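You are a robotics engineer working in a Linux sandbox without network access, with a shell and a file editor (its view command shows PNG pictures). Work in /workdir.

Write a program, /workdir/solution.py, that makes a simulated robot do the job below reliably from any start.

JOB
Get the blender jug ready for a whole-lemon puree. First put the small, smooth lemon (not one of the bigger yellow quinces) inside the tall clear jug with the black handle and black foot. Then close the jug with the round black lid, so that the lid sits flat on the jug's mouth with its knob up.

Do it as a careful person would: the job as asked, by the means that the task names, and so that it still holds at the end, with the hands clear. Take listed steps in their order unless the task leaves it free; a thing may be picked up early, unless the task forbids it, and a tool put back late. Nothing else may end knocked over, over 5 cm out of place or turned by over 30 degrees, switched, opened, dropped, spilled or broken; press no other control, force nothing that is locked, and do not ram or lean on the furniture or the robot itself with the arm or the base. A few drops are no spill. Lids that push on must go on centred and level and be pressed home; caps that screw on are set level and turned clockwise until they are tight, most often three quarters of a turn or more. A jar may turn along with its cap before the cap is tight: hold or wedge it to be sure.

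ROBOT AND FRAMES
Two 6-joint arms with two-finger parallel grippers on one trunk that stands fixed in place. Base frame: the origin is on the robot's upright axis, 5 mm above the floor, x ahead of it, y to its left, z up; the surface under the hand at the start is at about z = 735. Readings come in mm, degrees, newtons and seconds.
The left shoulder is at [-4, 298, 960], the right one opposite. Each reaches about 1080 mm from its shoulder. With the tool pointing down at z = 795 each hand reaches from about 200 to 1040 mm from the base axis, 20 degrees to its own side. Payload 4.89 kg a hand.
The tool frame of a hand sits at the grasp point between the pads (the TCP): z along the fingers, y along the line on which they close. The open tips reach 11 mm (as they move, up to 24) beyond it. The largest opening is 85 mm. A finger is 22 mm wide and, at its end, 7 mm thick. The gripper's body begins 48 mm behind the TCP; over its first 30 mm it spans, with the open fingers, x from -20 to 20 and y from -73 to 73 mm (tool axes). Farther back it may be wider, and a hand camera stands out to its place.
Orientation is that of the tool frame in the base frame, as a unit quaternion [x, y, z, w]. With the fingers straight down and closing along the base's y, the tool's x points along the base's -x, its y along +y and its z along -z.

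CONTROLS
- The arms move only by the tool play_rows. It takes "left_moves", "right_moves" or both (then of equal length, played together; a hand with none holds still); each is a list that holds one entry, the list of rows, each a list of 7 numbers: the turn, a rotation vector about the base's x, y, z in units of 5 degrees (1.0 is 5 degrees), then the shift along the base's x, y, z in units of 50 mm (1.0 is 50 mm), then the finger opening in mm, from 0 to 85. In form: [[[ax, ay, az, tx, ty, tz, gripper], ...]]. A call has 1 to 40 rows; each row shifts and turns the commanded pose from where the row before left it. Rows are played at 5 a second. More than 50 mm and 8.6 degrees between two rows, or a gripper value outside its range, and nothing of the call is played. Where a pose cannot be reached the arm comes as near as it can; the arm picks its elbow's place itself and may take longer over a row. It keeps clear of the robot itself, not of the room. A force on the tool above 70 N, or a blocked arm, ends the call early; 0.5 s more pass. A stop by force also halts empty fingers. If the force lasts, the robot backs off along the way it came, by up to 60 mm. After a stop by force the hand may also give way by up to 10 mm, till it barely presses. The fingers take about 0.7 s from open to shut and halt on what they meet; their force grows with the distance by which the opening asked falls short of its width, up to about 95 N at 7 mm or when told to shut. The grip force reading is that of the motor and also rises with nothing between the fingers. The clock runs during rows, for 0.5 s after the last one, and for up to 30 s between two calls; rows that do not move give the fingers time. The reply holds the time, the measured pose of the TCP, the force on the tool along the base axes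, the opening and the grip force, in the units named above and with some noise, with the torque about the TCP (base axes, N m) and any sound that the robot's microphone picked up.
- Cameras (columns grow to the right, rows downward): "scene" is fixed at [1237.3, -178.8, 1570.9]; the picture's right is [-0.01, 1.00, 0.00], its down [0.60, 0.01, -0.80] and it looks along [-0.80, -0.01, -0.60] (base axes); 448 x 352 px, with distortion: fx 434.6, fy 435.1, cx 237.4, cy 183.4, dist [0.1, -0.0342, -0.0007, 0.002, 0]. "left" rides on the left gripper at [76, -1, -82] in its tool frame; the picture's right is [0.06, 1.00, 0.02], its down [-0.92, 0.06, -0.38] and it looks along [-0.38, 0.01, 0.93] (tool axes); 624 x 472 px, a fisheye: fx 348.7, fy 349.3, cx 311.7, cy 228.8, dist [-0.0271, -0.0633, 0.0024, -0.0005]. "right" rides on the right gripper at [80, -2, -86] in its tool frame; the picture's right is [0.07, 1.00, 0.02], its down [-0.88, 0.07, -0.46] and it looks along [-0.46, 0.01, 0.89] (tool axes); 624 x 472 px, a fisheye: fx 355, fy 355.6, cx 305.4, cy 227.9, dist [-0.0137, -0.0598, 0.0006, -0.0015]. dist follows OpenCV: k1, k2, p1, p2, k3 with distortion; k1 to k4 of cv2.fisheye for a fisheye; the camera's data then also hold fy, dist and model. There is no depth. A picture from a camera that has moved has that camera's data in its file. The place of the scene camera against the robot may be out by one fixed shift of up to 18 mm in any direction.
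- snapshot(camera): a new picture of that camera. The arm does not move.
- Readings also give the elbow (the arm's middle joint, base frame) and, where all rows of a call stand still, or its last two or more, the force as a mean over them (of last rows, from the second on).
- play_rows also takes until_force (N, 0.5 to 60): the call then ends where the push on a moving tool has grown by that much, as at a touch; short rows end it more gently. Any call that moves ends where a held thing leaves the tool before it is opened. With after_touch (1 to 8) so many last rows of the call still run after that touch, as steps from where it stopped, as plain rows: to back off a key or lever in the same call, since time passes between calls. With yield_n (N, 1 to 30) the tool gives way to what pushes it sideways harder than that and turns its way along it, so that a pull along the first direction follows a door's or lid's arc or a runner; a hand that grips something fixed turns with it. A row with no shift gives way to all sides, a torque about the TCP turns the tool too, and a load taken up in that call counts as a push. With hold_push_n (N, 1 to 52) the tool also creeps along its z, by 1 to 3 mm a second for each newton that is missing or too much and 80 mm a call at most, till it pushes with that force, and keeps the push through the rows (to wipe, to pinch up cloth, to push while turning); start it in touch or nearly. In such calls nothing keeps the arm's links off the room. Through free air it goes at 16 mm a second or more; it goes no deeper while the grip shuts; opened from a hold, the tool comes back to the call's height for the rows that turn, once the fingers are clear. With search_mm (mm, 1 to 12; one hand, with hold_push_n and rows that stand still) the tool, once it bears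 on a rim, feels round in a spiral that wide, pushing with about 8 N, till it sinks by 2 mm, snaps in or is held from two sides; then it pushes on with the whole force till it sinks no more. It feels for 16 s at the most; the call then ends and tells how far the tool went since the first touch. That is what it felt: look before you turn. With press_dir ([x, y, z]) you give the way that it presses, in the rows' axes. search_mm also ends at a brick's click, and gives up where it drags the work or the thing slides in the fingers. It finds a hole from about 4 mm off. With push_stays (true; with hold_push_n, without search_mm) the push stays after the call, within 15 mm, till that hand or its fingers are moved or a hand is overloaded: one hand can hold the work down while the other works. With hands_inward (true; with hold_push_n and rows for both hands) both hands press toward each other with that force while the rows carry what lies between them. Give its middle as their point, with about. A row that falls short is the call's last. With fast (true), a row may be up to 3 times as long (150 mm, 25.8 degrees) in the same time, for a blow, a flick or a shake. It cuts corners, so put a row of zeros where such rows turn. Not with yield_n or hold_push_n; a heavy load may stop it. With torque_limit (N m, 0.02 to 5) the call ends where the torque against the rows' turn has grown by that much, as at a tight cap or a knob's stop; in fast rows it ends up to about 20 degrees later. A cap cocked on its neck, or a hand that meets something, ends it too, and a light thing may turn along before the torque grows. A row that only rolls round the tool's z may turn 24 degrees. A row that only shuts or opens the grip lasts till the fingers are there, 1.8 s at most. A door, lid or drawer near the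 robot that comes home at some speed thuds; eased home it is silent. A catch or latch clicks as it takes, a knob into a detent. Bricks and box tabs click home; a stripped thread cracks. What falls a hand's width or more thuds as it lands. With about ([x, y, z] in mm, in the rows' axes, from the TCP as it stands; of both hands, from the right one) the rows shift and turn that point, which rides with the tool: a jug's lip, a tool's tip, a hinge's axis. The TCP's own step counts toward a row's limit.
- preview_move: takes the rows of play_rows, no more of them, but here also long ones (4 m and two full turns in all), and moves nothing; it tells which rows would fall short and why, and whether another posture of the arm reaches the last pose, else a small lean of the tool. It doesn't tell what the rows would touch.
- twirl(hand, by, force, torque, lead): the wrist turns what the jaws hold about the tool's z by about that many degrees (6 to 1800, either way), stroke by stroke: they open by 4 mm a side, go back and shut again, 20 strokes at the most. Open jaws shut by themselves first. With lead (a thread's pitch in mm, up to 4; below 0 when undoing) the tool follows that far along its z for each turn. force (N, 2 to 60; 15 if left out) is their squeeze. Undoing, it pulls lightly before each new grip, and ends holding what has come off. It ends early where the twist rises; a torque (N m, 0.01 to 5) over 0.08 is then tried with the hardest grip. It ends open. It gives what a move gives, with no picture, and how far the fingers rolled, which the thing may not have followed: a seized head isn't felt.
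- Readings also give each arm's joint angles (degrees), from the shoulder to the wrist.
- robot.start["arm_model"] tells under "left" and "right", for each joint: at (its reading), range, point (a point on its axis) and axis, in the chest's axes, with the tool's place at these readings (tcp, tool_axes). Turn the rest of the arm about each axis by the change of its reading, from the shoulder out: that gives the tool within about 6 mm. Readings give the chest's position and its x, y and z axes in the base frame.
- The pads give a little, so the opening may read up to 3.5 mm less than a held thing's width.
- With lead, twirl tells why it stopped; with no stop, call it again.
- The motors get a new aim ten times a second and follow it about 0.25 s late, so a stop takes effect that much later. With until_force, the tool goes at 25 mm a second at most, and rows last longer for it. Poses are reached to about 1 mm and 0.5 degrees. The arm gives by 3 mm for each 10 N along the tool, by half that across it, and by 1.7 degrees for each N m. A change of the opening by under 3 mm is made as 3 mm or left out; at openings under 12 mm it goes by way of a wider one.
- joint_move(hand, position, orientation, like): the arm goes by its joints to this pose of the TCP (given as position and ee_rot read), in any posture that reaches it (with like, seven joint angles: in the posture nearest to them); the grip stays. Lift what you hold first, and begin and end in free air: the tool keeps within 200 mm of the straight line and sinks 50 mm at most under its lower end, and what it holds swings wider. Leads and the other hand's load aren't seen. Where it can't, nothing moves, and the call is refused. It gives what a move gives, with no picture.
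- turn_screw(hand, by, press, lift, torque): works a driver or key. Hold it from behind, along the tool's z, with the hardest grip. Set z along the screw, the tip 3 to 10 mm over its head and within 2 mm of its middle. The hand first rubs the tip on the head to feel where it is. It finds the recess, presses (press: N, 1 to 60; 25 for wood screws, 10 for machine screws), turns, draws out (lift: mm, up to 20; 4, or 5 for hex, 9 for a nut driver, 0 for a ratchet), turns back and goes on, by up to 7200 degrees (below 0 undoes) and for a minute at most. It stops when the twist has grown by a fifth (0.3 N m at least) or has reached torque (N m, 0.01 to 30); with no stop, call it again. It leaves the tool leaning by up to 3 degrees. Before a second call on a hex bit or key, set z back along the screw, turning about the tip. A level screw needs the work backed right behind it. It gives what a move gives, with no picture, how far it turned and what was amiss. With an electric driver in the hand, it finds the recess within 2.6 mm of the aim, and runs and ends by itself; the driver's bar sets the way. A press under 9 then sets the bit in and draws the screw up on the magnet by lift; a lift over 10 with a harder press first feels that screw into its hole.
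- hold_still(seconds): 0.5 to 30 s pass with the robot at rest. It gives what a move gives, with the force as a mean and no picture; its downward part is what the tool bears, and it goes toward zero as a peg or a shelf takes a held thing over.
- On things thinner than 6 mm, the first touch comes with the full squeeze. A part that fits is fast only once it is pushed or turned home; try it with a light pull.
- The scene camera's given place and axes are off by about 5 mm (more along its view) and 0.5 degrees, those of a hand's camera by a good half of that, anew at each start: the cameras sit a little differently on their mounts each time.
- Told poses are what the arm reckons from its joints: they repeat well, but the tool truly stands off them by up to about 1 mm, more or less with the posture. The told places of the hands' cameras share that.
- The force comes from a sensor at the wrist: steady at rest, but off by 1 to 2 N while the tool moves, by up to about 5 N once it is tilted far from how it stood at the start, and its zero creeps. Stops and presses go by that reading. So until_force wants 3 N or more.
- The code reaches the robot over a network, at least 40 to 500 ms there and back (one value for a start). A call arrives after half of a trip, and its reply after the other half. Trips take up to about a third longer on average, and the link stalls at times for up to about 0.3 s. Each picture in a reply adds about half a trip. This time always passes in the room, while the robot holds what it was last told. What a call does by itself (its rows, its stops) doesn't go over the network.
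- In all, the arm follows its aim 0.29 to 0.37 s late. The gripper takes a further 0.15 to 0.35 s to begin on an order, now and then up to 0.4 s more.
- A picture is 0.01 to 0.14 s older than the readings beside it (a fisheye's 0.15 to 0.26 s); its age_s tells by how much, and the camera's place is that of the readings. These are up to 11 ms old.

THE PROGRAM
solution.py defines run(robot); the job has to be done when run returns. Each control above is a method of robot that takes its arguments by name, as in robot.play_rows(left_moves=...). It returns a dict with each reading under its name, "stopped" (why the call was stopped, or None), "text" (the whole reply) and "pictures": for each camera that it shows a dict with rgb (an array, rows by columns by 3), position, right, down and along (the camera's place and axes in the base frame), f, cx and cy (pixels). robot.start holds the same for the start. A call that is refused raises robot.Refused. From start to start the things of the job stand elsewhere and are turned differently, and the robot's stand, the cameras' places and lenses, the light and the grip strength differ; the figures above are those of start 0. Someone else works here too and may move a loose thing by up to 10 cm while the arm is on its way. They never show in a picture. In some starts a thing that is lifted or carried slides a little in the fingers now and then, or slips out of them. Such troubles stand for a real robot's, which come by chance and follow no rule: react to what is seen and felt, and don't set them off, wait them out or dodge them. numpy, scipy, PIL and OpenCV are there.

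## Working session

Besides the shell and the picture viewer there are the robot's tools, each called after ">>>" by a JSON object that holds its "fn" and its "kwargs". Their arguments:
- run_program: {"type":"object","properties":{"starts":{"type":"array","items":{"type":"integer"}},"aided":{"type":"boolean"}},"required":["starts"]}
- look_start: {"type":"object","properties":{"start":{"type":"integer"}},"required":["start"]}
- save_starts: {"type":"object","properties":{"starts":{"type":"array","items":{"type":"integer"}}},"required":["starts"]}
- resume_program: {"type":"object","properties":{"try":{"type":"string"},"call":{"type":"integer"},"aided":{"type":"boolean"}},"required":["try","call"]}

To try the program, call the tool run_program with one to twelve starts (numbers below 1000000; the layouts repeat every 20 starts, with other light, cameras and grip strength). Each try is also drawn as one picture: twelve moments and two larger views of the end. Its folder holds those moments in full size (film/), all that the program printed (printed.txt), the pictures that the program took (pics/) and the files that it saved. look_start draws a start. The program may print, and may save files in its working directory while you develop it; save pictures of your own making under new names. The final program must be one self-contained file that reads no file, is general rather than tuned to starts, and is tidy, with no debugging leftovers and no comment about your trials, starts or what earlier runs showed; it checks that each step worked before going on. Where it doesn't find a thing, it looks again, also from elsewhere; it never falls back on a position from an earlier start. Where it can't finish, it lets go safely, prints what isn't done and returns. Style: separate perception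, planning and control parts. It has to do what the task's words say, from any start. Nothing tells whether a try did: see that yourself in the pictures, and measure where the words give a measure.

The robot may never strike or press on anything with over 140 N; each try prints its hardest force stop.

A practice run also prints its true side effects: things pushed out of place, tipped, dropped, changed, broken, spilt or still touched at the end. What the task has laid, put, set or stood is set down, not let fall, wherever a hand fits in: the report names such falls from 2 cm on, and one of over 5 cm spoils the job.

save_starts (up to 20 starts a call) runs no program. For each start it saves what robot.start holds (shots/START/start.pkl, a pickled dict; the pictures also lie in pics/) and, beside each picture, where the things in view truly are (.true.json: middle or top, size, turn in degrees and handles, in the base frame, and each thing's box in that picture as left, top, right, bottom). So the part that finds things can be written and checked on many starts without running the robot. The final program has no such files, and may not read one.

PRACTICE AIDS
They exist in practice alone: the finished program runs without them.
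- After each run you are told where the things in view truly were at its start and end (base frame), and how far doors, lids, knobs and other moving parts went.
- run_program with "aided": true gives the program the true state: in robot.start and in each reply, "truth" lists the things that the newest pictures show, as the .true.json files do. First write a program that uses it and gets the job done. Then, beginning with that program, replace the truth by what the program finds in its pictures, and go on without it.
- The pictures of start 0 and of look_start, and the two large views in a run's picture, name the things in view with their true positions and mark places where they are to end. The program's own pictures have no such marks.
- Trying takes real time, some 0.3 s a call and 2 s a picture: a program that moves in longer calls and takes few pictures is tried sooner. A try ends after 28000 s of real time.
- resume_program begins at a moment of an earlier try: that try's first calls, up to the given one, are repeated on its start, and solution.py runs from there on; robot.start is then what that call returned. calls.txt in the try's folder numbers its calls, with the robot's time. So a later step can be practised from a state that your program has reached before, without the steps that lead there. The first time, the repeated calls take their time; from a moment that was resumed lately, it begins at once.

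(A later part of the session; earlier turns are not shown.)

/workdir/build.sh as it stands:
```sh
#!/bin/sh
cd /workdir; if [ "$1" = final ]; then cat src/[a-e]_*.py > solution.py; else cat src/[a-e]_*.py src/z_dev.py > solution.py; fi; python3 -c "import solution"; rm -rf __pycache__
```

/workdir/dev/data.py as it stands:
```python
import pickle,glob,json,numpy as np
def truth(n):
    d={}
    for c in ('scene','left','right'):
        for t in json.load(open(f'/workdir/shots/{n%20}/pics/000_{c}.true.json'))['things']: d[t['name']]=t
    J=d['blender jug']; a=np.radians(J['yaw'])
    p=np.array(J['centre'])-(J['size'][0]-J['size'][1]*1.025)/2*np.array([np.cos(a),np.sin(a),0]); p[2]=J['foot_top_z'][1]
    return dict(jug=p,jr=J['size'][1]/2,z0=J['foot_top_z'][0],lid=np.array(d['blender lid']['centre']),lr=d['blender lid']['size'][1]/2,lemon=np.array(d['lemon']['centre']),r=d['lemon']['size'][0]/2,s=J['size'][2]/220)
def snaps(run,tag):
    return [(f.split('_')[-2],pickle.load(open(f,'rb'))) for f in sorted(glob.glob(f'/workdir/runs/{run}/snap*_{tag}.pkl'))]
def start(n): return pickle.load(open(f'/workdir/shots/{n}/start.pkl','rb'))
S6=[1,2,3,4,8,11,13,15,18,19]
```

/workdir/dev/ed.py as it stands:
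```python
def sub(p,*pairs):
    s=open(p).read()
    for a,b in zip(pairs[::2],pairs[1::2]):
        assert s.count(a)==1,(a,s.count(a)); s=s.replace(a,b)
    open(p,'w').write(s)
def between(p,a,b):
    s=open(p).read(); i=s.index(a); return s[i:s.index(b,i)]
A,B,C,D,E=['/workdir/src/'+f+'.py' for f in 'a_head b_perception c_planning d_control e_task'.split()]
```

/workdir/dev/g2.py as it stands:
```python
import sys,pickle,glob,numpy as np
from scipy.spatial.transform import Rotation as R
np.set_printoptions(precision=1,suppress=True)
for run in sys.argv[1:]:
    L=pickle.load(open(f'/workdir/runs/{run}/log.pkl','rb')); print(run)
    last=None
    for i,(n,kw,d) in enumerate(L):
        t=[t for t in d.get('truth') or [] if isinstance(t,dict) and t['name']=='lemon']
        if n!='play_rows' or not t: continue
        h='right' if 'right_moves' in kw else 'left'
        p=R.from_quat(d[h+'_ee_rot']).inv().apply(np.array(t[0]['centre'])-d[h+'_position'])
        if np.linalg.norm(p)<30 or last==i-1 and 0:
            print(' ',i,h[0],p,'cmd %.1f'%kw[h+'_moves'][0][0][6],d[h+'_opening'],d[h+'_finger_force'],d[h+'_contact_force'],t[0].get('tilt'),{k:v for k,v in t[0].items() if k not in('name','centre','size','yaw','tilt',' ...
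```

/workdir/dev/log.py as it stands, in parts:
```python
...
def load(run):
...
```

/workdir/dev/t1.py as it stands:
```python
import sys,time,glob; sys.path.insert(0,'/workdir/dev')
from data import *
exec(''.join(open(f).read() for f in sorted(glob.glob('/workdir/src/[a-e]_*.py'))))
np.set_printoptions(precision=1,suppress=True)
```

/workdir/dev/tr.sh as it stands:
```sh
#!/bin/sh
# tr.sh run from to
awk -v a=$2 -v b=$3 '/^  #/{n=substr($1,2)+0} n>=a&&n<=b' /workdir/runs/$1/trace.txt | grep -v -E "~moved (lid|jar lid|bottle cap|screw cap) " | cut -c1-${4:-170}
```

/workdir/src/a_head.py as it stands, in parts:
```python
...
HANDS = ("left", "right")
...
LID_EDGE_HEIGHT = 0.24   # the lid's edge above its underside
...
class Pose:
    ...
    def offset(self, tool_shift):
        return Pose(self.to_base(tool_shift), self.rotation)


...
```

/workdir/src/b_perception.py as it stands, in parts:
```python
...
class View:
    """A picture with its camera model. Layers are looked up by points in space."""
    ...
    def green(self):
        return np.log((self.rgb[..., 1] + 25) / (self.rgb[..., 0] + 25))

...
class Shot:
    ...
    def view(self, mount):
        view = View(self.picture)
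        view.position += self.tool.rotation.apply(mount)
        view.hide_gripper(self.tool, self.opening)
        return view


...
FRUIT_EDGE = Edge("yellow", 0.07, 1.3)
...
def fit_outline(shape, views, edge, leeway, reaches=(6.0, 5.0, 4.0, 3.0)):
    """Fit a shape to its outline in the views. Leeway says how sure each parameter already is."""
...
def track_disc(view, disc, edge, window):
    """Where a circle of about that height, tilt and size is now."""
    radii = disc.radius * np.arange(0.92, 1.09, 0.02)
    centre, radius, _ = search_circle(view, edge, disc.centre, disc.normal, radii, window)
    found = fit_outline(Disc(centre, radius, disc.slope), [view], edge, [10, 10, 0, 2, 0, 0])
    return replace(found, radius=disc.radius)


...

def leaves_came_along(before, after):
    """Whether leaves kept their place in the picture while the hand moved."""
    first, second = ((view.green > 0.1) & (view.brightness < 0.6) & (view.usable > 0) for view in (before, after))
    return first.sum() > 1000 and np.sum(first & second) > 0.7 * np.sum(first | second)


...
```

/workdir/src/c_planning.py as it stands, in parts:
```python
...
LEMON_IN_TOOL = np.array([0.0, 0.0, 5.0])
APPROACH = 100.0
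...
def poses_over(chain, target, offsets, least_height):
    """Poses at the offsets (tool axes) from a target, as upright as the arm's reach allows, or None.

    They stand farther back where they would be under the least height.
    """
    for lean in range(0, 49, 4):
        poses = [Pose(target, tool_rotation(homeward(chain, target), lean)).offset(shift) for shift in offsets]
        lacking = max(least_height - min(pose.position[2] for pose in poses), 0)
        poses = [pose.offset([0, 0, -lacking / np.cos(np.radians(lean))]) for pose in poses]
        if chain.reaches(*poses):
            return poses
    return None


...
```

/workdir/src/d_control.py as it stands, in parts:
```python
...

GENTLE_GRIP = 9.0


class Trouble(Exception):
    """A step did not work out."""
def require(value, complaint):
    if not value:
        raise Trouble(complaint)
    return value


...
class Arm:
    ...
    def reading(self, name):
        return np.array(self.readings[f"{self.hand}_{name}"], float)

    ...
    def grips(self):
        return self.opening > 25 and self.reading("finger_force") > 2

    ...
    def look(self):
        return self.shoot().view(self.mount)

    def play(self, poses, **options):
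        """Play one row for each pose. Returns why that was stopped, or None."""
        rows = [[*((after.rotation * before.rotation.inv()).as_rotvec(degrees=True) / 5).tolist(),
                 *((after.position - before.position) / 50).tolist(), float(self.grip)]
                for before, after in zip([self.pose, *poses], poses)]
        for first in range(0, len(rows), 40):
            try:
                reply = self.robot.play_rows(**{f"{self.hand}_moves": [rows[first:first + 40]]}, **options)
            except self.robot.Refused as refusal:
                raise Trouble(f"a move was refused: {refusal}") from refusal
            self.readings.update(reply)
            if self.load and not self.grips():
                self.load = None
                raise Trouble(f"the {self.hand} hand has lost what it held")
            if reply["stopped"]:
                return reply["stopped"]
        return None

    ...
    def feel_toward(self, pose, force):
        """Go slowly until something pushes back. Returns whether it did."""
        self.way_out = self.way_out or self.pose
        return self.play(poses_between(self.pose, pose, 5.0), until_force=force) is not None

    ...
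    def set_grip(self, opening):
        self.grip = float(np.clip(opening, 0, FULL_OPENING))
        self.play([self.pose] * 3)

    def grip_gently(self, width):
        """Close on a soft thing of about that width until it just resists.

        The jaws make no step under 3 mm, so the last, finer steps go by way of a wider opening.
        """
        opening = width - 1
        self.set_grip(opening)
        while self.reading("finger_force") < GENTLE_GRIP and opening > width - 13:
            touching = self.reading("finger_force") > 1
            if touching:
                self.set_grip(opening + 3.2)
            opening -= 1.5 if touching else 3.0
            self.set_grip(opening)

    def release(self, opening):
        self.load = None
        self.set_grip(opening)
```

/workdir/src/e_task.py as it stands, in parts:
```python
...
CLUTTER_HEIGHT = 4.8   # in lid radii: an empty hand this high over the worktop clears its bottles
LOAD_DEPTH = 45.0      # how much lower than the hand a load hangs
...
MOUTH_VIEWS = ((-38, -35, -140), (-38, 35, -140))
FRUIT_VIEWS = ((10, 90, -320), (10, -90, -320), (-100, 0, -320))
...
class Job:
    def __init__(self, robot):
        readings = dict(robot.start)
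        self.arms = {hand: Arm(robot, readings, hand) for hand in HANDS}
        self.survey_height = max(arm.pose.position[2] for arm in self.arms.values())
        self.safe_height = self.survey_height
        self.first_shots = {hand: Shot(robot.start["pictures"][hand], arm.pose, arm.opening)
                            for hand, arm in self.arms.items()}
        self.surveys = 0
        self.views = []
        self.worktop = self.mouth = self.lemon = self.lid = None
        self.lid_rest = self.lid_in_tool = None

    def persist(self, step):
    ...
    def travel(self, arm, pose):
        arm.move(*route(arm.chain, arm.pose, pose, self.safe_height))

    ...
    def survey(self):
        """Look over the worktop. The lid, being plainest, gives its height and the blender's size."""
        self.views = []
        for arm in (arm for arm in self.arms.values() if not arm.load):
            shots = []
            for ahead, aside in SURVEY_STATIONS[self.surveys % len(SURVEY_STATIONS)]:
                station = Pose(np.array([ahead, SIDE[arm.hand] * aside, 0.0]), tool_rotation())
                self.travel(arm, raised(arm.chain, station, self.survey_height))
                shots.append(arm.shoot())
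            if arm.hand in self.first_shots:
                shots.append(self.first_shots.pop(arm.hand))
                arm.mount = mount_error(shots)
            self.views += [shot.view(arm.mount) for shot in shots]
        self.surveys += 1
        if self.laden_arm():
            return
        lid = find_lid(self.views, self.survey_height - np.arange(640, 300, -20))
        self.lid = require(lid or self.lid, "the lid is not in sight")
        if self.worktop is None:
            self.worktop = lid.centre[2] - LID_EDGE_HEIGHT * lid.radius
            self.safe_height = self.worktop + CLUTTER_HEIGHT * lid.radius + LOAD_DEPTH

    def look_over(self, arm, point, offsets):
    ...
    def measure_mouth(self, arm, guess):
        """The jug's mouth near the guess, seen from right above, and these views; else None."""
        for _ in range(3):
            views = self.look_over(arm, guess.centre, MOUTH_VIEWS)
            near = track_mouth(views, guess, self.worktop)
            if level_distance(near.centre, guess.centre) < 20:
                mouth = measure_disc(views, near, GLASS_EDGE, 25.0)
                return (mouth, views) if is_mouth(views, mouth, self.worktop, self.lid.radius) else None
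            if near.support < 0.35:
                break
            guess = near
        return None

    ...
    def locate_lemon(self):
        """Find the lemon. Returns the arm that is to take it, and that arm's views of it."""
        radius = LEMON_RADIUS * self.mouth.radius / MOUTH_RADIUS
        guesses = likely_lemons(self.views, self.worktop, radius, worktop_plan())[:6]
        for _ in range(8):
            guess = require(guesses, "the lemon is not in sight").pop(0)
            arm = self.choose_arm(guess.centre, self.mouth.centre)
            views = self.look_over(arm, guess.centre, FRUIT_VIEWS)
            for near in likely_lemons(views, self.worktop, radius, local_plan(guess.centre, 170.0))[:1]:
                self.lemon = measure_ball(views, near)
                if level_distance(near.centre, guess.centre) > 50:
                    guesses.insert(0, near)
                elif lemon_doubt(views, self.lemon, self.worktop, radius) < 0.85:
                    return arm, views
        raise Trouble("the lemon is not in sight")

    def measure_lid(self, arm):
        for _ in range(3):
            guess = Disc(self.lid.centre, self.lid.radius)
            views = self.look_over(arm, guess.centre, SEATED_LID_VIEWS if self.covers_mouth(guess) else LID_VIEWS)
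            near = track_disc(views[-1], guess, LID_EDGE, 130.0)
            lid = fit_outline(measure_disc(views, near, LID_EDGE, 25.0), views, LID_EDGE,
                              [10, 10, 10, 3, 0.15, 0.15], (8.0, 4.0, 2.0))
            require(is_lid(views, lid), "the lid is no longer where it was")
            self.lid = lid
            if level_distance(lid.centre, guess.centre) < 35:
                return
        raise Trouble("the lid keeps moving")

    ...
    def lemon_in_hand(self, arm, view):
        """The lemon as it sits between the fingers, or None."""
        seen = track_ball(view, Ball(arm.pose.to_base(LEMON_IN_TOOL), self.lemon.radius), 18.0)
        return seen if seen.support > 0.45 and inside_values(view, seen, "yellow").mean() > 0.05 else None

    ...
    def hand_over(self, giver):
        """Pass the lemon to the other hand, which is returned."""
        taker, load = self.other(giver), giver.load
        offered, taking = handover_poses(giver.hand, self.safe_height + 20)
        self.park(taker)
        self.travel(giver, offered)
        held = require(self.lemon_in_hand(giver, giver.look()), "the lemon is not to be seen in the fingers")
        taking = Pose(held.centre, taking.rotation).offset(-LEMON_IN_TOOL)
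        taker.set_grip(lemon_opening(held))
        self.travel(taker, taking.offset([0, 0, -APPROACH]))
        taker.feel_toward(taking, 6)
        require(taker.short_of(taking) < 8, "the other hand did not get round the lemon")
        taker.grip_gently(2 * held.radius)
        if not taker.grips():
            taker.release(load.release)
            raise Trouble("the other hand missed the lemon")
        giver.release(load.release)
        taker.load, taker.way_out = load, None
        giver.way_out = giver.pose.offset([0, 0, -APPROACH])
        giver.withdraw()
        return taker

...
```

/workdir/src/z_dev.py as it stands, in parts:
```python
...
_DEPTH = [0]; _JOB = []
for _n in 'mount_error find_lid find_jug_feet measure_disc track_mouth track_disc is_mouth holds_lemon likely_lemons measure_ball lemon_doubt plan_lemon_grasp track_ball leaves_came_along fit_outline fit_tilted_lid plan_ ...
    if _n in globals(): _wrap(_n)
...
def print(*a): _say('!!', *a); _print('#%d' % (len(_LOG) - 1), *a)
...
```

```bash
cd /workdir; cat > /tmp/e.py <<'E'
import sys; sys.path.insert(0,'/workdir/dev')
from ed import *
sub(D, between(D,'    def grip_gently','    def release'), '''    def grip_gently(self, width):
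        """Close on a soft thing of about that width, in the jaws' least steps, until it just resists."""
        self.set_grip(min(self.grip, width - 1))
        while self.reading("finger_force") < GENTLE_GRIP and self.grip > width - 12:
            self.set_grip(self.grip - GRIP_STEP)

    def check_load(self):
        """Take up the slack if the load has slid in the fingers. It is lost if they meet nothing."""
        if self.load and not self.grips():
            load, self.load = self.load, None
            self.set_grip(self.grip - GRIP_STEP)
            require(self.grips(), f"the {self.hand} hand has lost what it held")
            self.load = load

''',
'''            if self.load and not self.grips():
                self.load = None
                raise Trouble(f"the {self.hand} hand has lost what it held")
            if reply''','''            self.check_load()
            if reply''',
'GENTLE_GRIP = 9.0\n','GENTLE_GRIP = 9.0\nGRIP_STEP = 3.1\n')
sub(B,'''def leaves_came_along''','''def refine_ball(views, ball):
    """The exact place of a fruit of known size, from views that cross on it."""
    return fit_outline(ball, views, FRUIT_EDGE, [6, 6, 6, 1], (10.0, 5.0, 3.0))


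def leaves_came_along''')
sub(E, between(E,'        held = require(self.lemon_in_hand(giver','        taker.feel_toward(taking'),
'''        taker.set_grip(load.release)
        self.travel(taker, taking.offset([0, 0, -APPROACH]))
        views = [giver.look(), taker.look()]
        held = require(self.lemon_in_hand(giver, views[0]), "the lemon is not to be seen in the fingers")
        taking = Pose(refine_ball(views, held).centre, taking.rotation).offset(-LEMON_IN_TOOL)
''',
'''        giver.release(load.release)
        taker.load, taker.way_out = load, None
        giver.way_out = giver.pose.offset([0, 0, -APPROACH])
''','''        giver.release(load.release)
        taker.load, taker.way_out = load, None
        giver.way_out = giver.pose.offset([0, 0, -APPROACH])
        taker.grip_gently(2 * held.radius)
''',
'''        self.lid = require(lid or self.lid, "the lid is not in sight")
        if self.worktop is None:
            self.worktop = lid.centre[2] - LID_EDGE_HEIGHT * lid.radius
            self.safe_height = self.worktop + CLUTTER_HEIGHT * lid.radius + LOAD_DEPTH
''','''        if self.lid is None:
            self.lid = require(lid, "the lid is not in sight")
            self.worktop = lid.centre[2] - LID_EDGE_HEIGHT * lid.radius
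            self.safe_height = self.worktop + CLUTTER_HEIGHT * lid.radius + LOAD_DEPTH
        elif lid and abs(lid.radius / self.lid.radius - 1) < 0.12:
            self.lid = replace(lid, radius=self.lid.radius)
''',
'''        views = []
        poses = poses_over(arm.chain, point, offsets, self.safe_height - LOAD_DEPTH)
        for pose in require(poses, "a thing is too far off to look at"):
''','''        """Views of a point from above; none if it is too far off."""
        views = []
        for pose in poses_over(arm.chain, point, offsets, self.safe_height - LOAD_DEPTH):
''',
'''            views = self.look_over(arm, guess.centre, MOUTH_VIEWS)
''','''            views = self.look_over(arm, guess.centre, MOUTH_VIEWS)
            if not views:
                break
''',
'''            views = self.look_over(arm, guess.centre, FRUIT_VIEWS)
''','''            views = self.look_over(arm, guess.centre, FRUIT_VIEWS)
            if not views:
                continue
''',
'''LID_VIEWS)
            near = track_disc(views[-1]''','''LID_VIEWS)
            require(views, "the lid is too far off to look at")
            near = track_disc(views[-1]''')
sub(C,'''as upright as the arm's reach allows, or None.

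    They stand farther back where they would be under the least height.''','''as upright as the arm's reach allows.

    They stand farther back where they would be under the least height. There are none out of reach.''',
'''            return poses
    return None''','''            return poses
    return []''')
E
python3 /tmp/e.py; sed -i 's/track_ball leaves_came_along/track_ball refine_ball leaves_came_along/' src/z_dev.py; ./build.sh
cat > dev/t13.py <<'E'
from t1 import *
import pickle
for n in range(40):
    s=pickle.load(open(f'/workdir/shots/{n}/start.pkl','rb'))
    o=[]
    for h in HANDS:
        v=View(s['pictures'][h]); m=np.median(v.green[v.brightness>0.75]); d=v.green[v.brightness<0.6]
        o.append('%.2f dark %.2f %.2f %.2f'%(m,*np.percentile(d,[50,90,99.5])))
    print(n,*o)
E
cd dev; python3 t13.py
```

```text
0 -0.16 dark -0.07 -0.03 0.17 -0.08 dark -0.03 0.01 0.25
1 0.01 dark 0.01 0.02 0.37 0.01 dark -0.00 0.01 0.28
2 -0.10 dark -0.02 -0.00 0.10 -0.00 dark 0.01 0.04 0.16
3 -0.09 dark 0.03 0.05 0.32 -0.07 dark 0.03 0.08 0.26
4 -0.13 dark -0.09 -0.03 0.21 -0.04 dark -0.03 0.01 0.30
5 -0.14 dark -0.04 -0.01 0.21 -0.12 dark -0.06 -0.01 0.20
6 -0.17 dark -0.06 -0.00 0.24 -0.12 dark -0.01 0.02 0.25
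7 -0.17 dark -0.04 -0.00 0.25 -0.17 dark -0.04 0.00 0.20
8 -0.03 dark -0.03 0.00 0.20 -0.04 dark -0.03 -0.01 0.24
9 0.01 dark 0.04 0.05 0.30 -0.03 dark 0.01 0.03 0.28
10 -0.16 dark -0.06 -0.02 0.28 -0.15 dark -0.02 0.02 0.32
11 -0.16 dark -0.04 -0.01 0.23 -0.22 dark -0.09 -0.03 0.17
12 -0.11 dark 0.01 0.03 0.32 -0.20 dark -0.04 -0.00 0.25
13 0.00 dark 0.00 0.02 0.35 0.00 dark -0.00 0.02 0.26
14 -0.15 dark 0.01 0.04 0.32 -0.18 dark -0.03 -0.00 0.23
15 -0.02 dark -0.04 -0.00 0.21 -0.09 dark -0.07 -0.00 0.16
16 -0.04 dark 0.02 0.04 0.25 -0.02 dark 0.03 0.05 0.26
17 -0.05 dark -0.05 -0.01 0.20 -0.06 dark -0.03 0.00 0.18
18 -0.10 dark -0.11 -0.02 0.18 -0.09 dark -0.06 -0.01 0.22
19 -0.06 dark -0.03 -0.00 0.32 -0.07 dark -0.03 -0.00 0.21
20 -0.04 dark -0.03 -0.01 0.21 -0.02 dark -0.01 0.02 0.29
21 -0.14 dark -0.00 0.01 0.36 -0.12 dark -0.01 0.01 0.33
22 -0.05 dark -0.00 0.02 0.30 -0.05 dark -0.01 0.01 0.32
23 -0.24 dark -0.10 -0.07 0.17 -0.24 dark -0.05 -0.00 0.24
24 -0.06 dark -0.04 -0.00 0.19 -0.15 dark -0.12 -0.06 0.20
25 -0.00 dark 0.01 0.03 0.18 -0.09 dark -0.06 -0.00 0.20
26 -0.23 dark -0.08 -0.03 0.19 -0.18 dark -0.06 -0.02 0.27
27 -0.09 dark -0.01 0.01 0.30 -0.08 dark -0.01 0.01 0.28
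28 -0.02 dark -0.01 0.01 0.28 -0.01 dark -0.02 -0.00 0.21
29 0.01 dark 0.01 0.04 0.18 -0.05 dark -0.02 0.01 0.22
30 -0.11 dark -0.01 0.01 0.30 -0.17 dark -0.06 -0.00 0.25
31 -0.11 dark -0.03 0.00 0.24 -0.05 dark 0.01 0.03 0.26
32 -0.02 dark -0.02 0.01 0.25 -0.01 dark -0.00 0.02 0.25
33 0.07 dark 0.06 0.09 0.24 -0.04 dark -0.03 -0.00 0.22
34 -0.15 dark -0.01 0.02 0.27 -0.24 dark -0.08 -0.04 0.19
35 -0.13 dark -0.04 -0.01 0.20 -0.07 dark -0.00 0.03 0.24
36 -0.23 dark -0.13 -0.09 0.18 -0.13 dark -0.05 -0.02 0.21
37 -0.08 dark -0.05 -0.02 0.19 -0.16 dark -0.08 -0.05 0.15
38 -0.01 dark 0.04 0.07 0.26 -0.19 dark -0.11 -0.04 0.17
39 -0.01 dark -0.01 0.02 0.27 -0.05 dark -0.04 0.00 0.20
```

```bash
cd /workdir; grep -l "leaves_came_along True" runs/*/trace.txt; cat > /tmp/e.py <<'E'
import sys; sys.path.insert(0,'/workdir/dev')
from ed import *
sub(B,'''    first, second = ((view.green > 0.1) & (view.brightness < 0.6) & (view.usable > 0) for view in (before, after))
''','''    def leaves(view):
        dark = view.brightness < 0.6
        return dark & (view.green > max(np.median(view.green[dark]), 0) + 0.1) & (view.usable > 0)
    first, second = leaves(before), leaves(after)
''')
E
python3 /tmp/e.py; ./build.sh; python3 -c "import solution"
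```

```text
(no output)
```

>>> {"fn": "run_program", "kwargs": {"starts": [61,81,101,121], "aided": true}}

```text
start 61: the program ran to its end; ended at 206 s after 102 calls; force stops 0; side effects: none; picture: runs/019_start61/film.png
truly, at the start (base frame, mm): lemon middle [983.0, -331.0, 759.0], turned -93.0 degrees; blender jug middle [904.0, 205.0, 834.0], turned 178.0 degrees; blender lid middle [668.0, 297.0, 748.0], turned 174.0 degrees; red rose middle [651.0, -208.0, 803.0], turned -93.0 degrees; pink rose middle [672.0, -172.0, 801.0], turned -93.0 degrees; open primrose flower middle [657.0, -354.0, 818.0], turned -93.0 degrees; evening primrose flower middle [700.0, -208.0, 798.0], turned -91.0 degrees; jar lid middle [672.0, 41.0, 845.0], turned -157.0 degrees; mixing beaker middle [653.0, -349.0, 817.0], turned -155.0 degrees; pink yarrow sprig middle [649.0, -255.0, 766.0], turned -93.0 degrees; short yarrow sprig middle [665.0, -197.0, 764.0], turned -93.0 degrees; white yarrow sprig middle [668.0, -273.0, 775.0], turned -91.0 degrees; mint sprig middle [737.0, -204.0, 768.0], turned -95.0 degrees; marigold sprig middle [693.0, -271.0, 772.0], turned -92.0 degrees; patterned bowl middle [697.0, -234.0, 755.0], turned -93.0 degrees; rosebud sprig middle [713.0, -272.0, 776.0], turned -92.0 degrees
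truly, at the end (base frame, mm): lemon middle [951.0, 189.0, 786.0], turned 121.0 degrees; blender jug middle [904.0, 205.0, 834.0], turned 178.0 degrees; blender lid middle [930.0, 203.0, 949.0], turned 170.0 degrees; soap dispenser pump middle [704.0, 492.0, 882.0], slid to -0.0 (shut 0.0, open 13.0)
truly, parts that move: soap dispenser pump slides from 0 (shut) to 13 (open) mm: -0 at the start, -0 to -0 on the way, -0 at the end; lid safety pin slides from 0 (shut) to 5 (open) mm: -0 at the start, -0 to 3.9 on the way, 3.9 at the end; spray button slides from 0 (shut) to 5 (open) mm: -0 at the start, -0 to -0 on the way, -0 at the end
#102 Done: the lemon is in the jug and the lid sits flat on its mouth.
cpu 22

start 81: the program ran to its end; ended at 362 s after 184 calls; force stops 0; side effects: none; picture: runs/019_start81/film.png
truly, at the start (base frame, mm): lemon middle [983.0, -331.0, 759.0], turned -93.0 degrees; blender jug middle [904.0, 205.0, 834.0], turned 178.0 degrees; blender lid middle [668.0, 297.0, 748.0], turned 174.0 degrees; red rose middle [651.0, -208.0, 803.0], turned -93.0 degrees; soap dispenser pump middle [704.0, 492.0, 882.0], slid to -0.0 (shut 0.0, open 13.0); pink rose middle [672.0, -172.0, 801.0], turned -93.0 degrees; jar lid middle [672.0, 41.0, 845.0], turned -157.0 degrees; evening primrose flower middle [700.0, -208.0, 798.0], turned -91.0 degrees; open primrose flower middle [657.0, -354.0, 818.0], turned -93.0 degrees; pink yarrow sprig middle [649.0, -255.0, 766.0], turned -93.0 degrees; mallow flower middle [730.0, -194.0, 787.0], turned -93.0 degrees; short yarrow sprig middle [665.0, -197.0, 764.0], turned -93.0 degrees; mixing beaker middle [653.0, -349.0, 817.0], turned -155.0 degrees; white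 yarrow sprig middle [668.0, -273.0, 775.0], turned -91.0 degrees; mint sprig middle [737.0, -204.0, 768.0], turned -95.0 degrees; marigold sprig middle [693.0, -271.0, 772.0], turned -92.0 degrees
truly, at the end (base frame, mm): lemon middle [906.0, 199.0, 788.0], turned 128.0 degrees; blender jug middle [904.0, 205.0, 834.0], turned 178.0 degrees; blender lid middle [930.0, 205.0, 949.0], turned 175.0 degrees; soap dispenser pump middle [704.0, 492.0, 882.0], slid to -0.0 (shut 0.0, open 13.0)
truly, parts that move: soap dispenser pump slides from 0 (shut) to 13 (open) mm: -0 at the start, -0 to -0 on the way, -0 at the end; spray button slides from 0 (shut) to 5 (open) mm: -0 at the start, -0 to -0 on the way, -0 at the end; lid safety pin slides from 0 (shut) to 5 (open) mm: -0 at the start, -0 to 3.9 on the way, 3.9 at the end
#95 Trouble: the left hand has lost what it held.
#135 Trouble: the left hand has lost what it held.
#184 Done: the lemon is in the jug and the lid sits flat on its mouth.
cpu 39

start 101: the program ran to its end; ended at 209 s after 100 calls; force stops 0; side effects: none; picture: runs/019_start101/film.png
truly, at the start (base frame, mm): lemon middle [983.0, -331.0, 759.0], turned -93.0 degrees; blender jug middle [904.0, 205.0, 834.0], turned 178.0 degrees; blender lid middle [668.0, 297.0, 748.0], turned 174.0 degrees; soap dispenser pump middle [703.0, 492.0, 882.0], slid to -0.0 (shut 0.0, open 13.0)
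truly, at the end (base frame, mm): lemon middle [945.0, 227.0, 789.0], turned 168.0 degrees; blender jug middle [904.0, 205.0, 834.0], turned 178.0 degrees; blender lid middle [929.0, 204.0, 949.0], turned 171.0 degrees; soap dispenser pump middle [703.0, 492.0, 882.0], slid to -0.0 (shut 0.0, open 13.0)
truly, parts that move: soap dispenser pump slides from 0 (shut) to 13 (open) mm: -0 at the start, -0 to -0 on the way, -0 at the end; lid safety pin slides from 0 (shut) to 5 (open) mm: -0 at the start, -0 to 3.9 on the way, 3.9 at the end; spray button slides from 0 (shut) to 5 (open) mm: -0 at the start, -0 to -0 on the way, -0 at the end
#100 Done: the lemon is in the jug and the lid sits flat on its mouth.
cpu 22

start 121: the program ran to its end; ended at 275 s after 131 calls; force stops 0; side effects: none; picture: runs/019_start121/film.png
truly, at the start (base frame, mm): lemon middle [983.0, -331.0, 759.0], turned -93.0 degrees; blender jug middle [904.0, 205.0, 834.0], turned 178.0 degrees; blender lid middle [668.0, 297.0, 748.0], turned 174.0 degrees
truly, at the end (base frame, mm): lemon middle [951.0, 189.0, 786.0], turned 122.0 degrees; blender jug middle [904.0, 205.0, 834.0], turned 178.0 degrees; blender lid middle [930.0, 203.0, 949.0], turned 178.0 degrees; soap dispenser pump middle [704.0, 492.0, 882.0], slid to -0.0 (shut 0.0, open 13.0)
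truly, parts that move: soap dispenser pump slides from 0 (shut) to 13 (open) mm: -0 at the start, -0 to -0 on the way, -0 at the end; lid safety pin slides from 0 (shut) to 5 (open) mm: -0 at the start, -0 to 3.9 on the way, 3.9 at the end; spray button slides from 0 (shut) to 5 (open) mm: -0 at the start, -0 to -0 on the way, -0 at the end
#74 Trouble: the lid has moved.
#131 Done: the lemon is in the jug and the lid sits flat on its mouth.
cpu 27
```

```bash
cd /workdir; grep refine_ball runs/019_*/trace.txt; python3 dev/g2.py 019_start61 019_start81 | cut -c1-150; dev/tr.sh 019_start81 84 97; dev/tr.sh 019_start81 126 137
```

```text
runs/019_start101/trace.txt:refine_ball <[ 639.     3.3 1160.4] r31.1 s0.74 err mon [-2.   1.3  1.4]>
runs/019_start121/trace.txt:refine_ball <[ 638.7    5.  1157.9] r30.6 s0.71 err mon [-1.3  0.   2.9]>
runs/019_start61/trace.txt:refine_ball <[ 639.5    4.7 1159.7] r30.6 s0.68 err mon [-0.5  0.7  0.7]>
runs/019_start81/trace.txt:refine_ball <[ 639.     2.1 1166. ] r31.0 s0.76 err mon [-1.   1.1  2. ]>
019_start61
  24 r [ 1.8  0.9 10.2] cmd 76.6 77.2 0.1 [-0.7, 0.0, 3.4] 1 {}  
  26 r [0.9 0.1 9.9] cmd 62.6 63.4 0.1 [-1.1, -0.1, 3.3] 1 {}  
  27 r [ 1.6 -0.6  9.7] cmd 59.5 59.7 1.8 [-1.3, 0.0, 4.1] 2 {}  
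  28 r [ 1.7 -0.5 10. ] cmd 56.4 58.1 7.1 [-1.7, -0.2, 4.3] 2 {}  
  29 r [ 1.7 -0.5 10.6] cmd 53.3 55.4 16.0 [-1.5, 0.2, 4.8] 2 {}  
  31 r [ 1.7 -0.3 11.5] cmd 53.3 55.4 15.9 [-0.9, -0.8, 1.0] 2 {}  
  33 r [ 1.4 -0.7 11.5] cmd 53.3 55.4 15.4 [-0.9, -0.9, 1.1] 2 {}  
  34 r [-0.3  0.  10. ] cmd 53.3 55.4 15.9 [3.4, 1.6, -4.3] 98 {}  
  39 l [-0.3  0.5  6.1] cmd 76.6 77.2 0.0 [1.2, 0.6, -0.3] 98 {}  
  40 l [-0.3 -0.7  5.9] cmd 62.6 64.7 11.6 [1.3, 1.4, -0.1] 98 {}  
  41 r [0.1 0.1 9.1] cmd 76.6 76.9 0.1 [3.3, 2.3, -3.1] 98 {}  
  42 l [-0.3 -1.   6.6] cmd 62.6 63.4 3.3 [1.1, 0.7, 0.0] 98 {}  
  43 l [-0.2 -0.7  7.8] cmd 59.5 61.1 11.8 [0.9, 0.7, 0.0] 98 {}  
  46 l [-0.6 -1.5  6.6] cmd 59.5 61.1 11.5 [0.5, 0.5, 0.0] 156 {}  
  48 l [-0.3 -0.8  6.3] cmd 59.5 61.1 11.7 [0.5, 0.4, 0.6] 156 {}  
  52 l [-0.7 -1.2  6.2] cmd 59.5 61.1 11.5 [0.4, 0.5, 0.1] 159 {}  
  54 l [-1.2 -1.   6.1] cmd 59.5 61.1 11.6 [0.6, 0.6, 0.2] 159 {}  
019_start81
  37 r [1.  0.3 4.9] cmd 75.0 75.2 0.1 [1.0, 1.6, 0.9] 1 {}  
  39 r [1.6 0.8 4.7] cmd 61.0 61.2 0.0 [1.4, 1.6, 0.6] 1 {}  
  40 r [1.6 0.7 4.9] cmd 57.9 59.5 3.4 [1.4, 1.7, 1.3] 1 {}  
  41 r [1.9 0.6 4.9] cmd 54.8 58.4 12.1 [1.4, 2.0, 1.7] 1 {}  
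  43 r [1.5 0.4 5.2] cmd 54.8 58.4 13.1 [1.5, 1.1, -1.5] 1 {}  
  45 r [1.6 0.  5.2] cmd 54.8 58.4 12.9 [1.4, 1.5, -0.9] 1 {}  
  46 r [2.2 0.2 4.9] cmd 54.8 58.4 12.1 [-2.2, 1.8, -2.2] 98 {}  
  51 l [-1.8  2.5  6.5] cmd 75.0 75.2 0.0 [-1.0, 2.2, 1.2] 98 {}  
  52 l [-1.6  1.1  7.4] cmd 61.0 64.8 10.7 [-0.9, 4.2, 1.6] 97 {}  
  53 r [2.  0.5 5.1] cmd 75.0 75.6 0.1 [-2.2, 1.9, -1.3] 97 {}  
  54 l [-1.7  1.1  6.7] cmd 61.0 63.7 6.9 [-1.5, 2.0, 1.6] 97 {}  
  55 l [-1.6  1.4  8. ] cmd 57.9 62.3 16.5 [-1.3, 1.8, 1.1] 97 {}  
  58 l [-0.7  0.5  9.7] cmd 57.9 61.9 16.6 [-0.2, 1.4, -0.3] 161 {}  
  60 l [-0.2  0.3 10.4] cmd 57.9 61.9 16.2 [0.3, 0.9, -1.4] 161 {}  
  64 l [ 3.7  0.8 10.7] cmd 57.9 61.9 16.4 [-0.7, 1.1, -0.2] 170 {}  
  66 l [ 3.3  0.9 10.6] cmd 57.9 61.9 15.7 [0.3, 0.9, -0.6] 170 {}  
  #84 r [ 834.4 -128.4 1142.7] F [-1.2, 0.0, -0.2] o 75 75.6 0.0   
  #85 snap right
plan_lid_grasp <[666.1 296.2 770.2] cam 170 from 174 lean 13>
  #86 l [ 932.9  239.  1096.8] F [-0.8, 1.1, -0.9] o 72 72.1 0.0   
  #87 l [665.6 294.9 820.6] F [-0.5, 0.7, -0.9] o 72 72.1 0.0   
  #88 snap left
track_disc <[668.2 296.5 748.1] r76.4 s1.00 t1.3 err lid [ 0.2 -0.5  0.1]>
  #89 l [666.4 296.5 805.3] F [-0.1, 0.4, -0.5] o 72 72.1 0.0   
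  #90 l [669.  296.3 772.1] F [-0.6, 1.1, -0.3] o 72 72.1 0.2 {'until_force': 4} stopped in row 9 (left hand): the force on the tool changed by as much as was asked; the 
  #91 l [668.2 296.1 777. ] F [-0.7, 0.7, -1.3] o 72 72.1 0.1   
  #92 snap left
track_disc <[668.9 296.1 748.1] r76.4 s1.00 t1.3 err lid [ 0.9 -0.9  0.1]>
  #93 l [668.2 296.1 777.2] F [-0.3, 0.4, -1.1] o 0 53.9 39.5   
  #94 l [666.8 296.7 805.3] F [-1.2, 1.3, -1.7] o 0 42.7 0.1  stopped in row 5 (left hand): the held thing left the tool; the commanded pose is now the measured one 
  #95 l [666.8 296.7 805.4] F [-0.9, 1.2, -1.5] o 0 0.0 32.5   
!! Trouble: the left hand has lost what it held.
  #96 l [666.8 296.7 805.4] F [-0.8, 1.1, -1.6] o 0 0.0 32.2   
  #97 l [666.8 296.7 805.4] F [-1.0, 1.1, -1.6] o 85 85.0 0.1   
  #126 l [ 933.8  238.7 1097.6] F [-0.4, 1.0, -1.9] o 72 72.4 0.0   
  #127 l [663.8 295.1 820.3] F [-0.9, 0.9, -0.8] o 72 72.4 0.0   
  #128 snap left
track_disc <[666.6 296.3 748.2] r76.4 s1.00 t1.5 err lid [ 0.6 -0.7  0.2]>
  #129 l [665.2 295.3 804.9] F [-1.3, 0.8, -1.6] o 72 72.4 0.1   
  #130 l [665.9 296.3 771.6] F [-1.0, 1.3, -0.3] o 72 72.4 0.1 {'until_force': 4} stopped in row 9 (left hand): the force on the tool changed by as much as was asked; the
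  #131 l [666.  296.  776.7] F [-0.7, 0.7, -1.6] o 72 72.4 0.0   
  #132 snap left
track_disc <[666.9 295.9 748.3] r76.4 s0.97 t1.5 err lid [ 0.9 -1.1  0.3]>
  #133 l [666.  296.  776.8] F [-0.4, 0.1, -1.9] o 0 53.9 39.1   
  #134 l [665.  295.4 804.9] F [-1.2, 0.7, -0.7] o 0 42.7 0.0  stopped in row 5 (left hand): the held thing left the tool; the commanded pose is now the measured one 
  #135 l [665.2 295.4 804.9] F [-1.7, 1.0, -1.1] o 0 0.0 32.5   
!! Trouble: the left hand has lost what it held.
  #136 l [665.2 295.4 804.9] F [-1.3, 0.7, -1.0] o 0 0.0 32.3   
  #137 l [665.2 295.4 804.9] F [-1.1, 1.0, -0.7] o 85 85.0 0.1   
```

```bash
cd /workdir; dev/tr.sh 019_start81 164 184; for r in runs/01[6-9]_*; do echo $r $(grep -E " o 0 " $r/trace.txt | head -2 | sed -E 's/.* o 0 //' | cut -c1-14); done
```

```text
  #164 l [666.5 294.1 777. ] F [-0.3, 1.1, -1.5] o 0 53.9 39.8   
  #165 l [665.  293.9 803. ] F [-0.7, 1.5, -2.1] o 0 53.5 37.8   
  #166 l [ 930.5  204.8 1031.5] F [0.1, 1.4, -2.0] o 0 53.5 37.9   
  #167 snap left
fit_tilted_lid <[ 928.7  205.4 1003.5] r76.8 s0.91 t1.0 err lid [ 0.7 -0.6  1.5]>
  #168 l [ 932.5  202.9 1003.6] F [-0.3, 1.6, -1.8] o 0 53.5 37.7   
  #169 snap right
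looks_unchanged True
  #170 snap left
fit_tilted_lid <[930.5 203.6 975.7] r76.8 s1.00 t0.2 err lid [ 0.5 -0.4  1.7]>
  #171 l [932.7 202.7 997. ] F [-0.2, 0.9, -1.1] o 0 53.5 37.7   
  #172 l [931.6 203.7 978.1] F [-1.2, 0.9, -0.7] o 0 53.5 37.7 {'until_force': 5} stopped in row 6 (left hand): the force on the tool changed by as much as was asked; the
  #173 l [931.5 203.7 978.1] F [-2.1, 1.1, 19.5] o 0 53.5 38.4 {'hold_push_n': 20, 'press_dir': [0, 0, -1]}  
  #174 l [932.  203.8 978.1] F [-0.8, 1.2, 9.8] o 0 53.5 37.9   
  #175 l [932.  203.8 978.1] F [-1.1, 0.8, -1.0] o 73 73.1 0.0   
  #176 l [932.1 202.4 988.9] F [0.1, 1.9, -1.4] o 73 73.1 0.1   
  #177 l [933.1 202.7 997.6] F [-0.7, 0.3, -1.0] o 73 73.1 0.1   
  #178 l [ 888.1  168.1 1096.8] F [-0.7, 2.3, -1.1] o 73 73.1 0.1   
  #179 snap left
  #180 l [ 910.3  254.8 1097. ] F [-0.2, 0.8, -1.6] o 73 73.1 0.2   
  #181 snap left
track_disc <[930.8 203.8 947.3] r76.8 s0.99 t0.0 err lid [ 0.8 -1.2 -1.7]>
measure_disc <[929.6 204.5 949.6] r76.8 s0.99 t0.0 err lid [-0.4 -0.5  0.6]>
fit_outline <[929.2 204.5 949.4] r76.6 s0.99 t1.0 err lid [-0.8 -0.5  0.4]>
sits_flat True
  #182 l [ 910.3  254.8 1097. ] F [-0.5, 0.9, -1.2] o 85 85.0 0.1   
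  #183 l [ 379.9  479.5 1171.9] F [-0.2, 0.6, -0.7] o 85 85.0 0.1   
  #184 r [ 379.9 -480.  1172. ] F [0.0, 0.7, 0.7] o 85 85.0 0.0   
!! Done: the lemon is in the jug and the lid sits flat on its mouth.
runs/016_start21 54.1 45.4 54.1 45.1
runs/016_start25 54.8 64.4 54.8 64.3
runs/016_start38 52.8 42.6 52.8 42.2
runs/016_start39 47.4 30.7 47.4 30.7
runs/017_start26 53.2 24.6 53.2 24.4
runs/017_start27 49.6 46.9 49.6 47.7
runs/017_start29 52.7 74.5 52.7 74.8
runs/017_start30 47.5 78.7 47.5 78.9
runs/017_start31 50.0 82.3 50.0 82.7
runs/017_start32 49.1 24.5 49.1 24.8
runs/017_start33 47.3 66.0 47.3 65.9
runs/017_start35 53.1 88.0 53.1 88.0
runs/017_start36 53.0 50.3 53.0 51.1
runs/017_start37 49.7 56.8 49.7 57.3
runs/018_start37 49.0 57.2 49.0 56.9
runs/018_start40 55.7 62.7 55.7 61.7
runs/018_start41 54.0 81.4 54.0 81.1
runs/018_start42 54.0 70.4 54.0 70.4
runs/018_start44 55.1 24.3 55.1 24.5
runs/018_start49 52.8 44.2 52.8 44.1
runs/018_start53 47.2 91.3 46.8 87.5
runs/018_start56 53.2 29.8 53.2 30.4
runs/018_start61
runs/019_start101 54.1 86.7 54.1 87.0
runs/019_start121 53.2 43.2 53.2 43.2
runs/019_start61 54.1 70.5 54.1 70.8
runs/019_start81 53.9 39.5 42.7 0.1 stop
```

```bash
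cd /workdir; ./build.sh final; wc -l solution.py; awk 'length>120{print FILENAME": "FNR": "length}' solution.py; python3 -m pyflakes solution.py 2>&1 | head; python3 - <<'E'
import re,ast
s=open('/workdir/solution.py').read()
t=ast.parse(s)
names=set()
for n in ast.walk(t):
    if isinstance(n,(ast.FunctionDef,ast.ClassDef)): names.add(n.name)
for n in t.body:
    if isinstance(n,ast.Assign):
        for x in n.targets: names.add(x.id)
print('used once only:',[n for n in sorted(names) if len(re.findall(r'\b'+n+r'\b',s))<2])
for f in ast.walk(t):
    if isinstance(f,ast.FunctionDef):
        used={x.id for x in ast.walk(f) if isinstance(x,ast.Name) and isinstance(x.ctx,ast.Load)}
        un=[a.arg for a in f.args.args if a.arg not in used and a.arg!='self']
        st={x.id for x in ast.walk(f) if isinstance(x,ast.Name) and isinstance(x.ctx,ast.Store)}-used-{'_'}
        if un or st: print(f.name,un,st)
E
grep -n -i -E "open\(|pickle|truth|start [0-9]|trial|earlier|debug" solution.py
```

```text
1385 solution.py
python3.13: No module named pyflakes
used once only: ['run']
outline ['eye'] set()
339:        def residuals(trial):
340:            errors = misfits(shape.changed(trial * leeway))
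341:            return np.r_[np.sign(errors) * np.sqrt(np.log1p(errors ** 2)), trial]
```

```bash
cd /workdir; sed -i 's/\btrial\b/amounts/g' src/b_perception.py; ./build.sh final; python3 -c "import solution"; grep -n amounts solution.py; md5sum solution.py
```

```text
339:        def residuals(amounts):
340:            errors = misfits(shape.changed(amounts * leeway))
341:            return np.r_[np.sign(errors) * np.sqrt(np.log1p(errors ** 2)), amounts]
462e52de781abbf69f4ca93fb3c09c5f  solution.py
```

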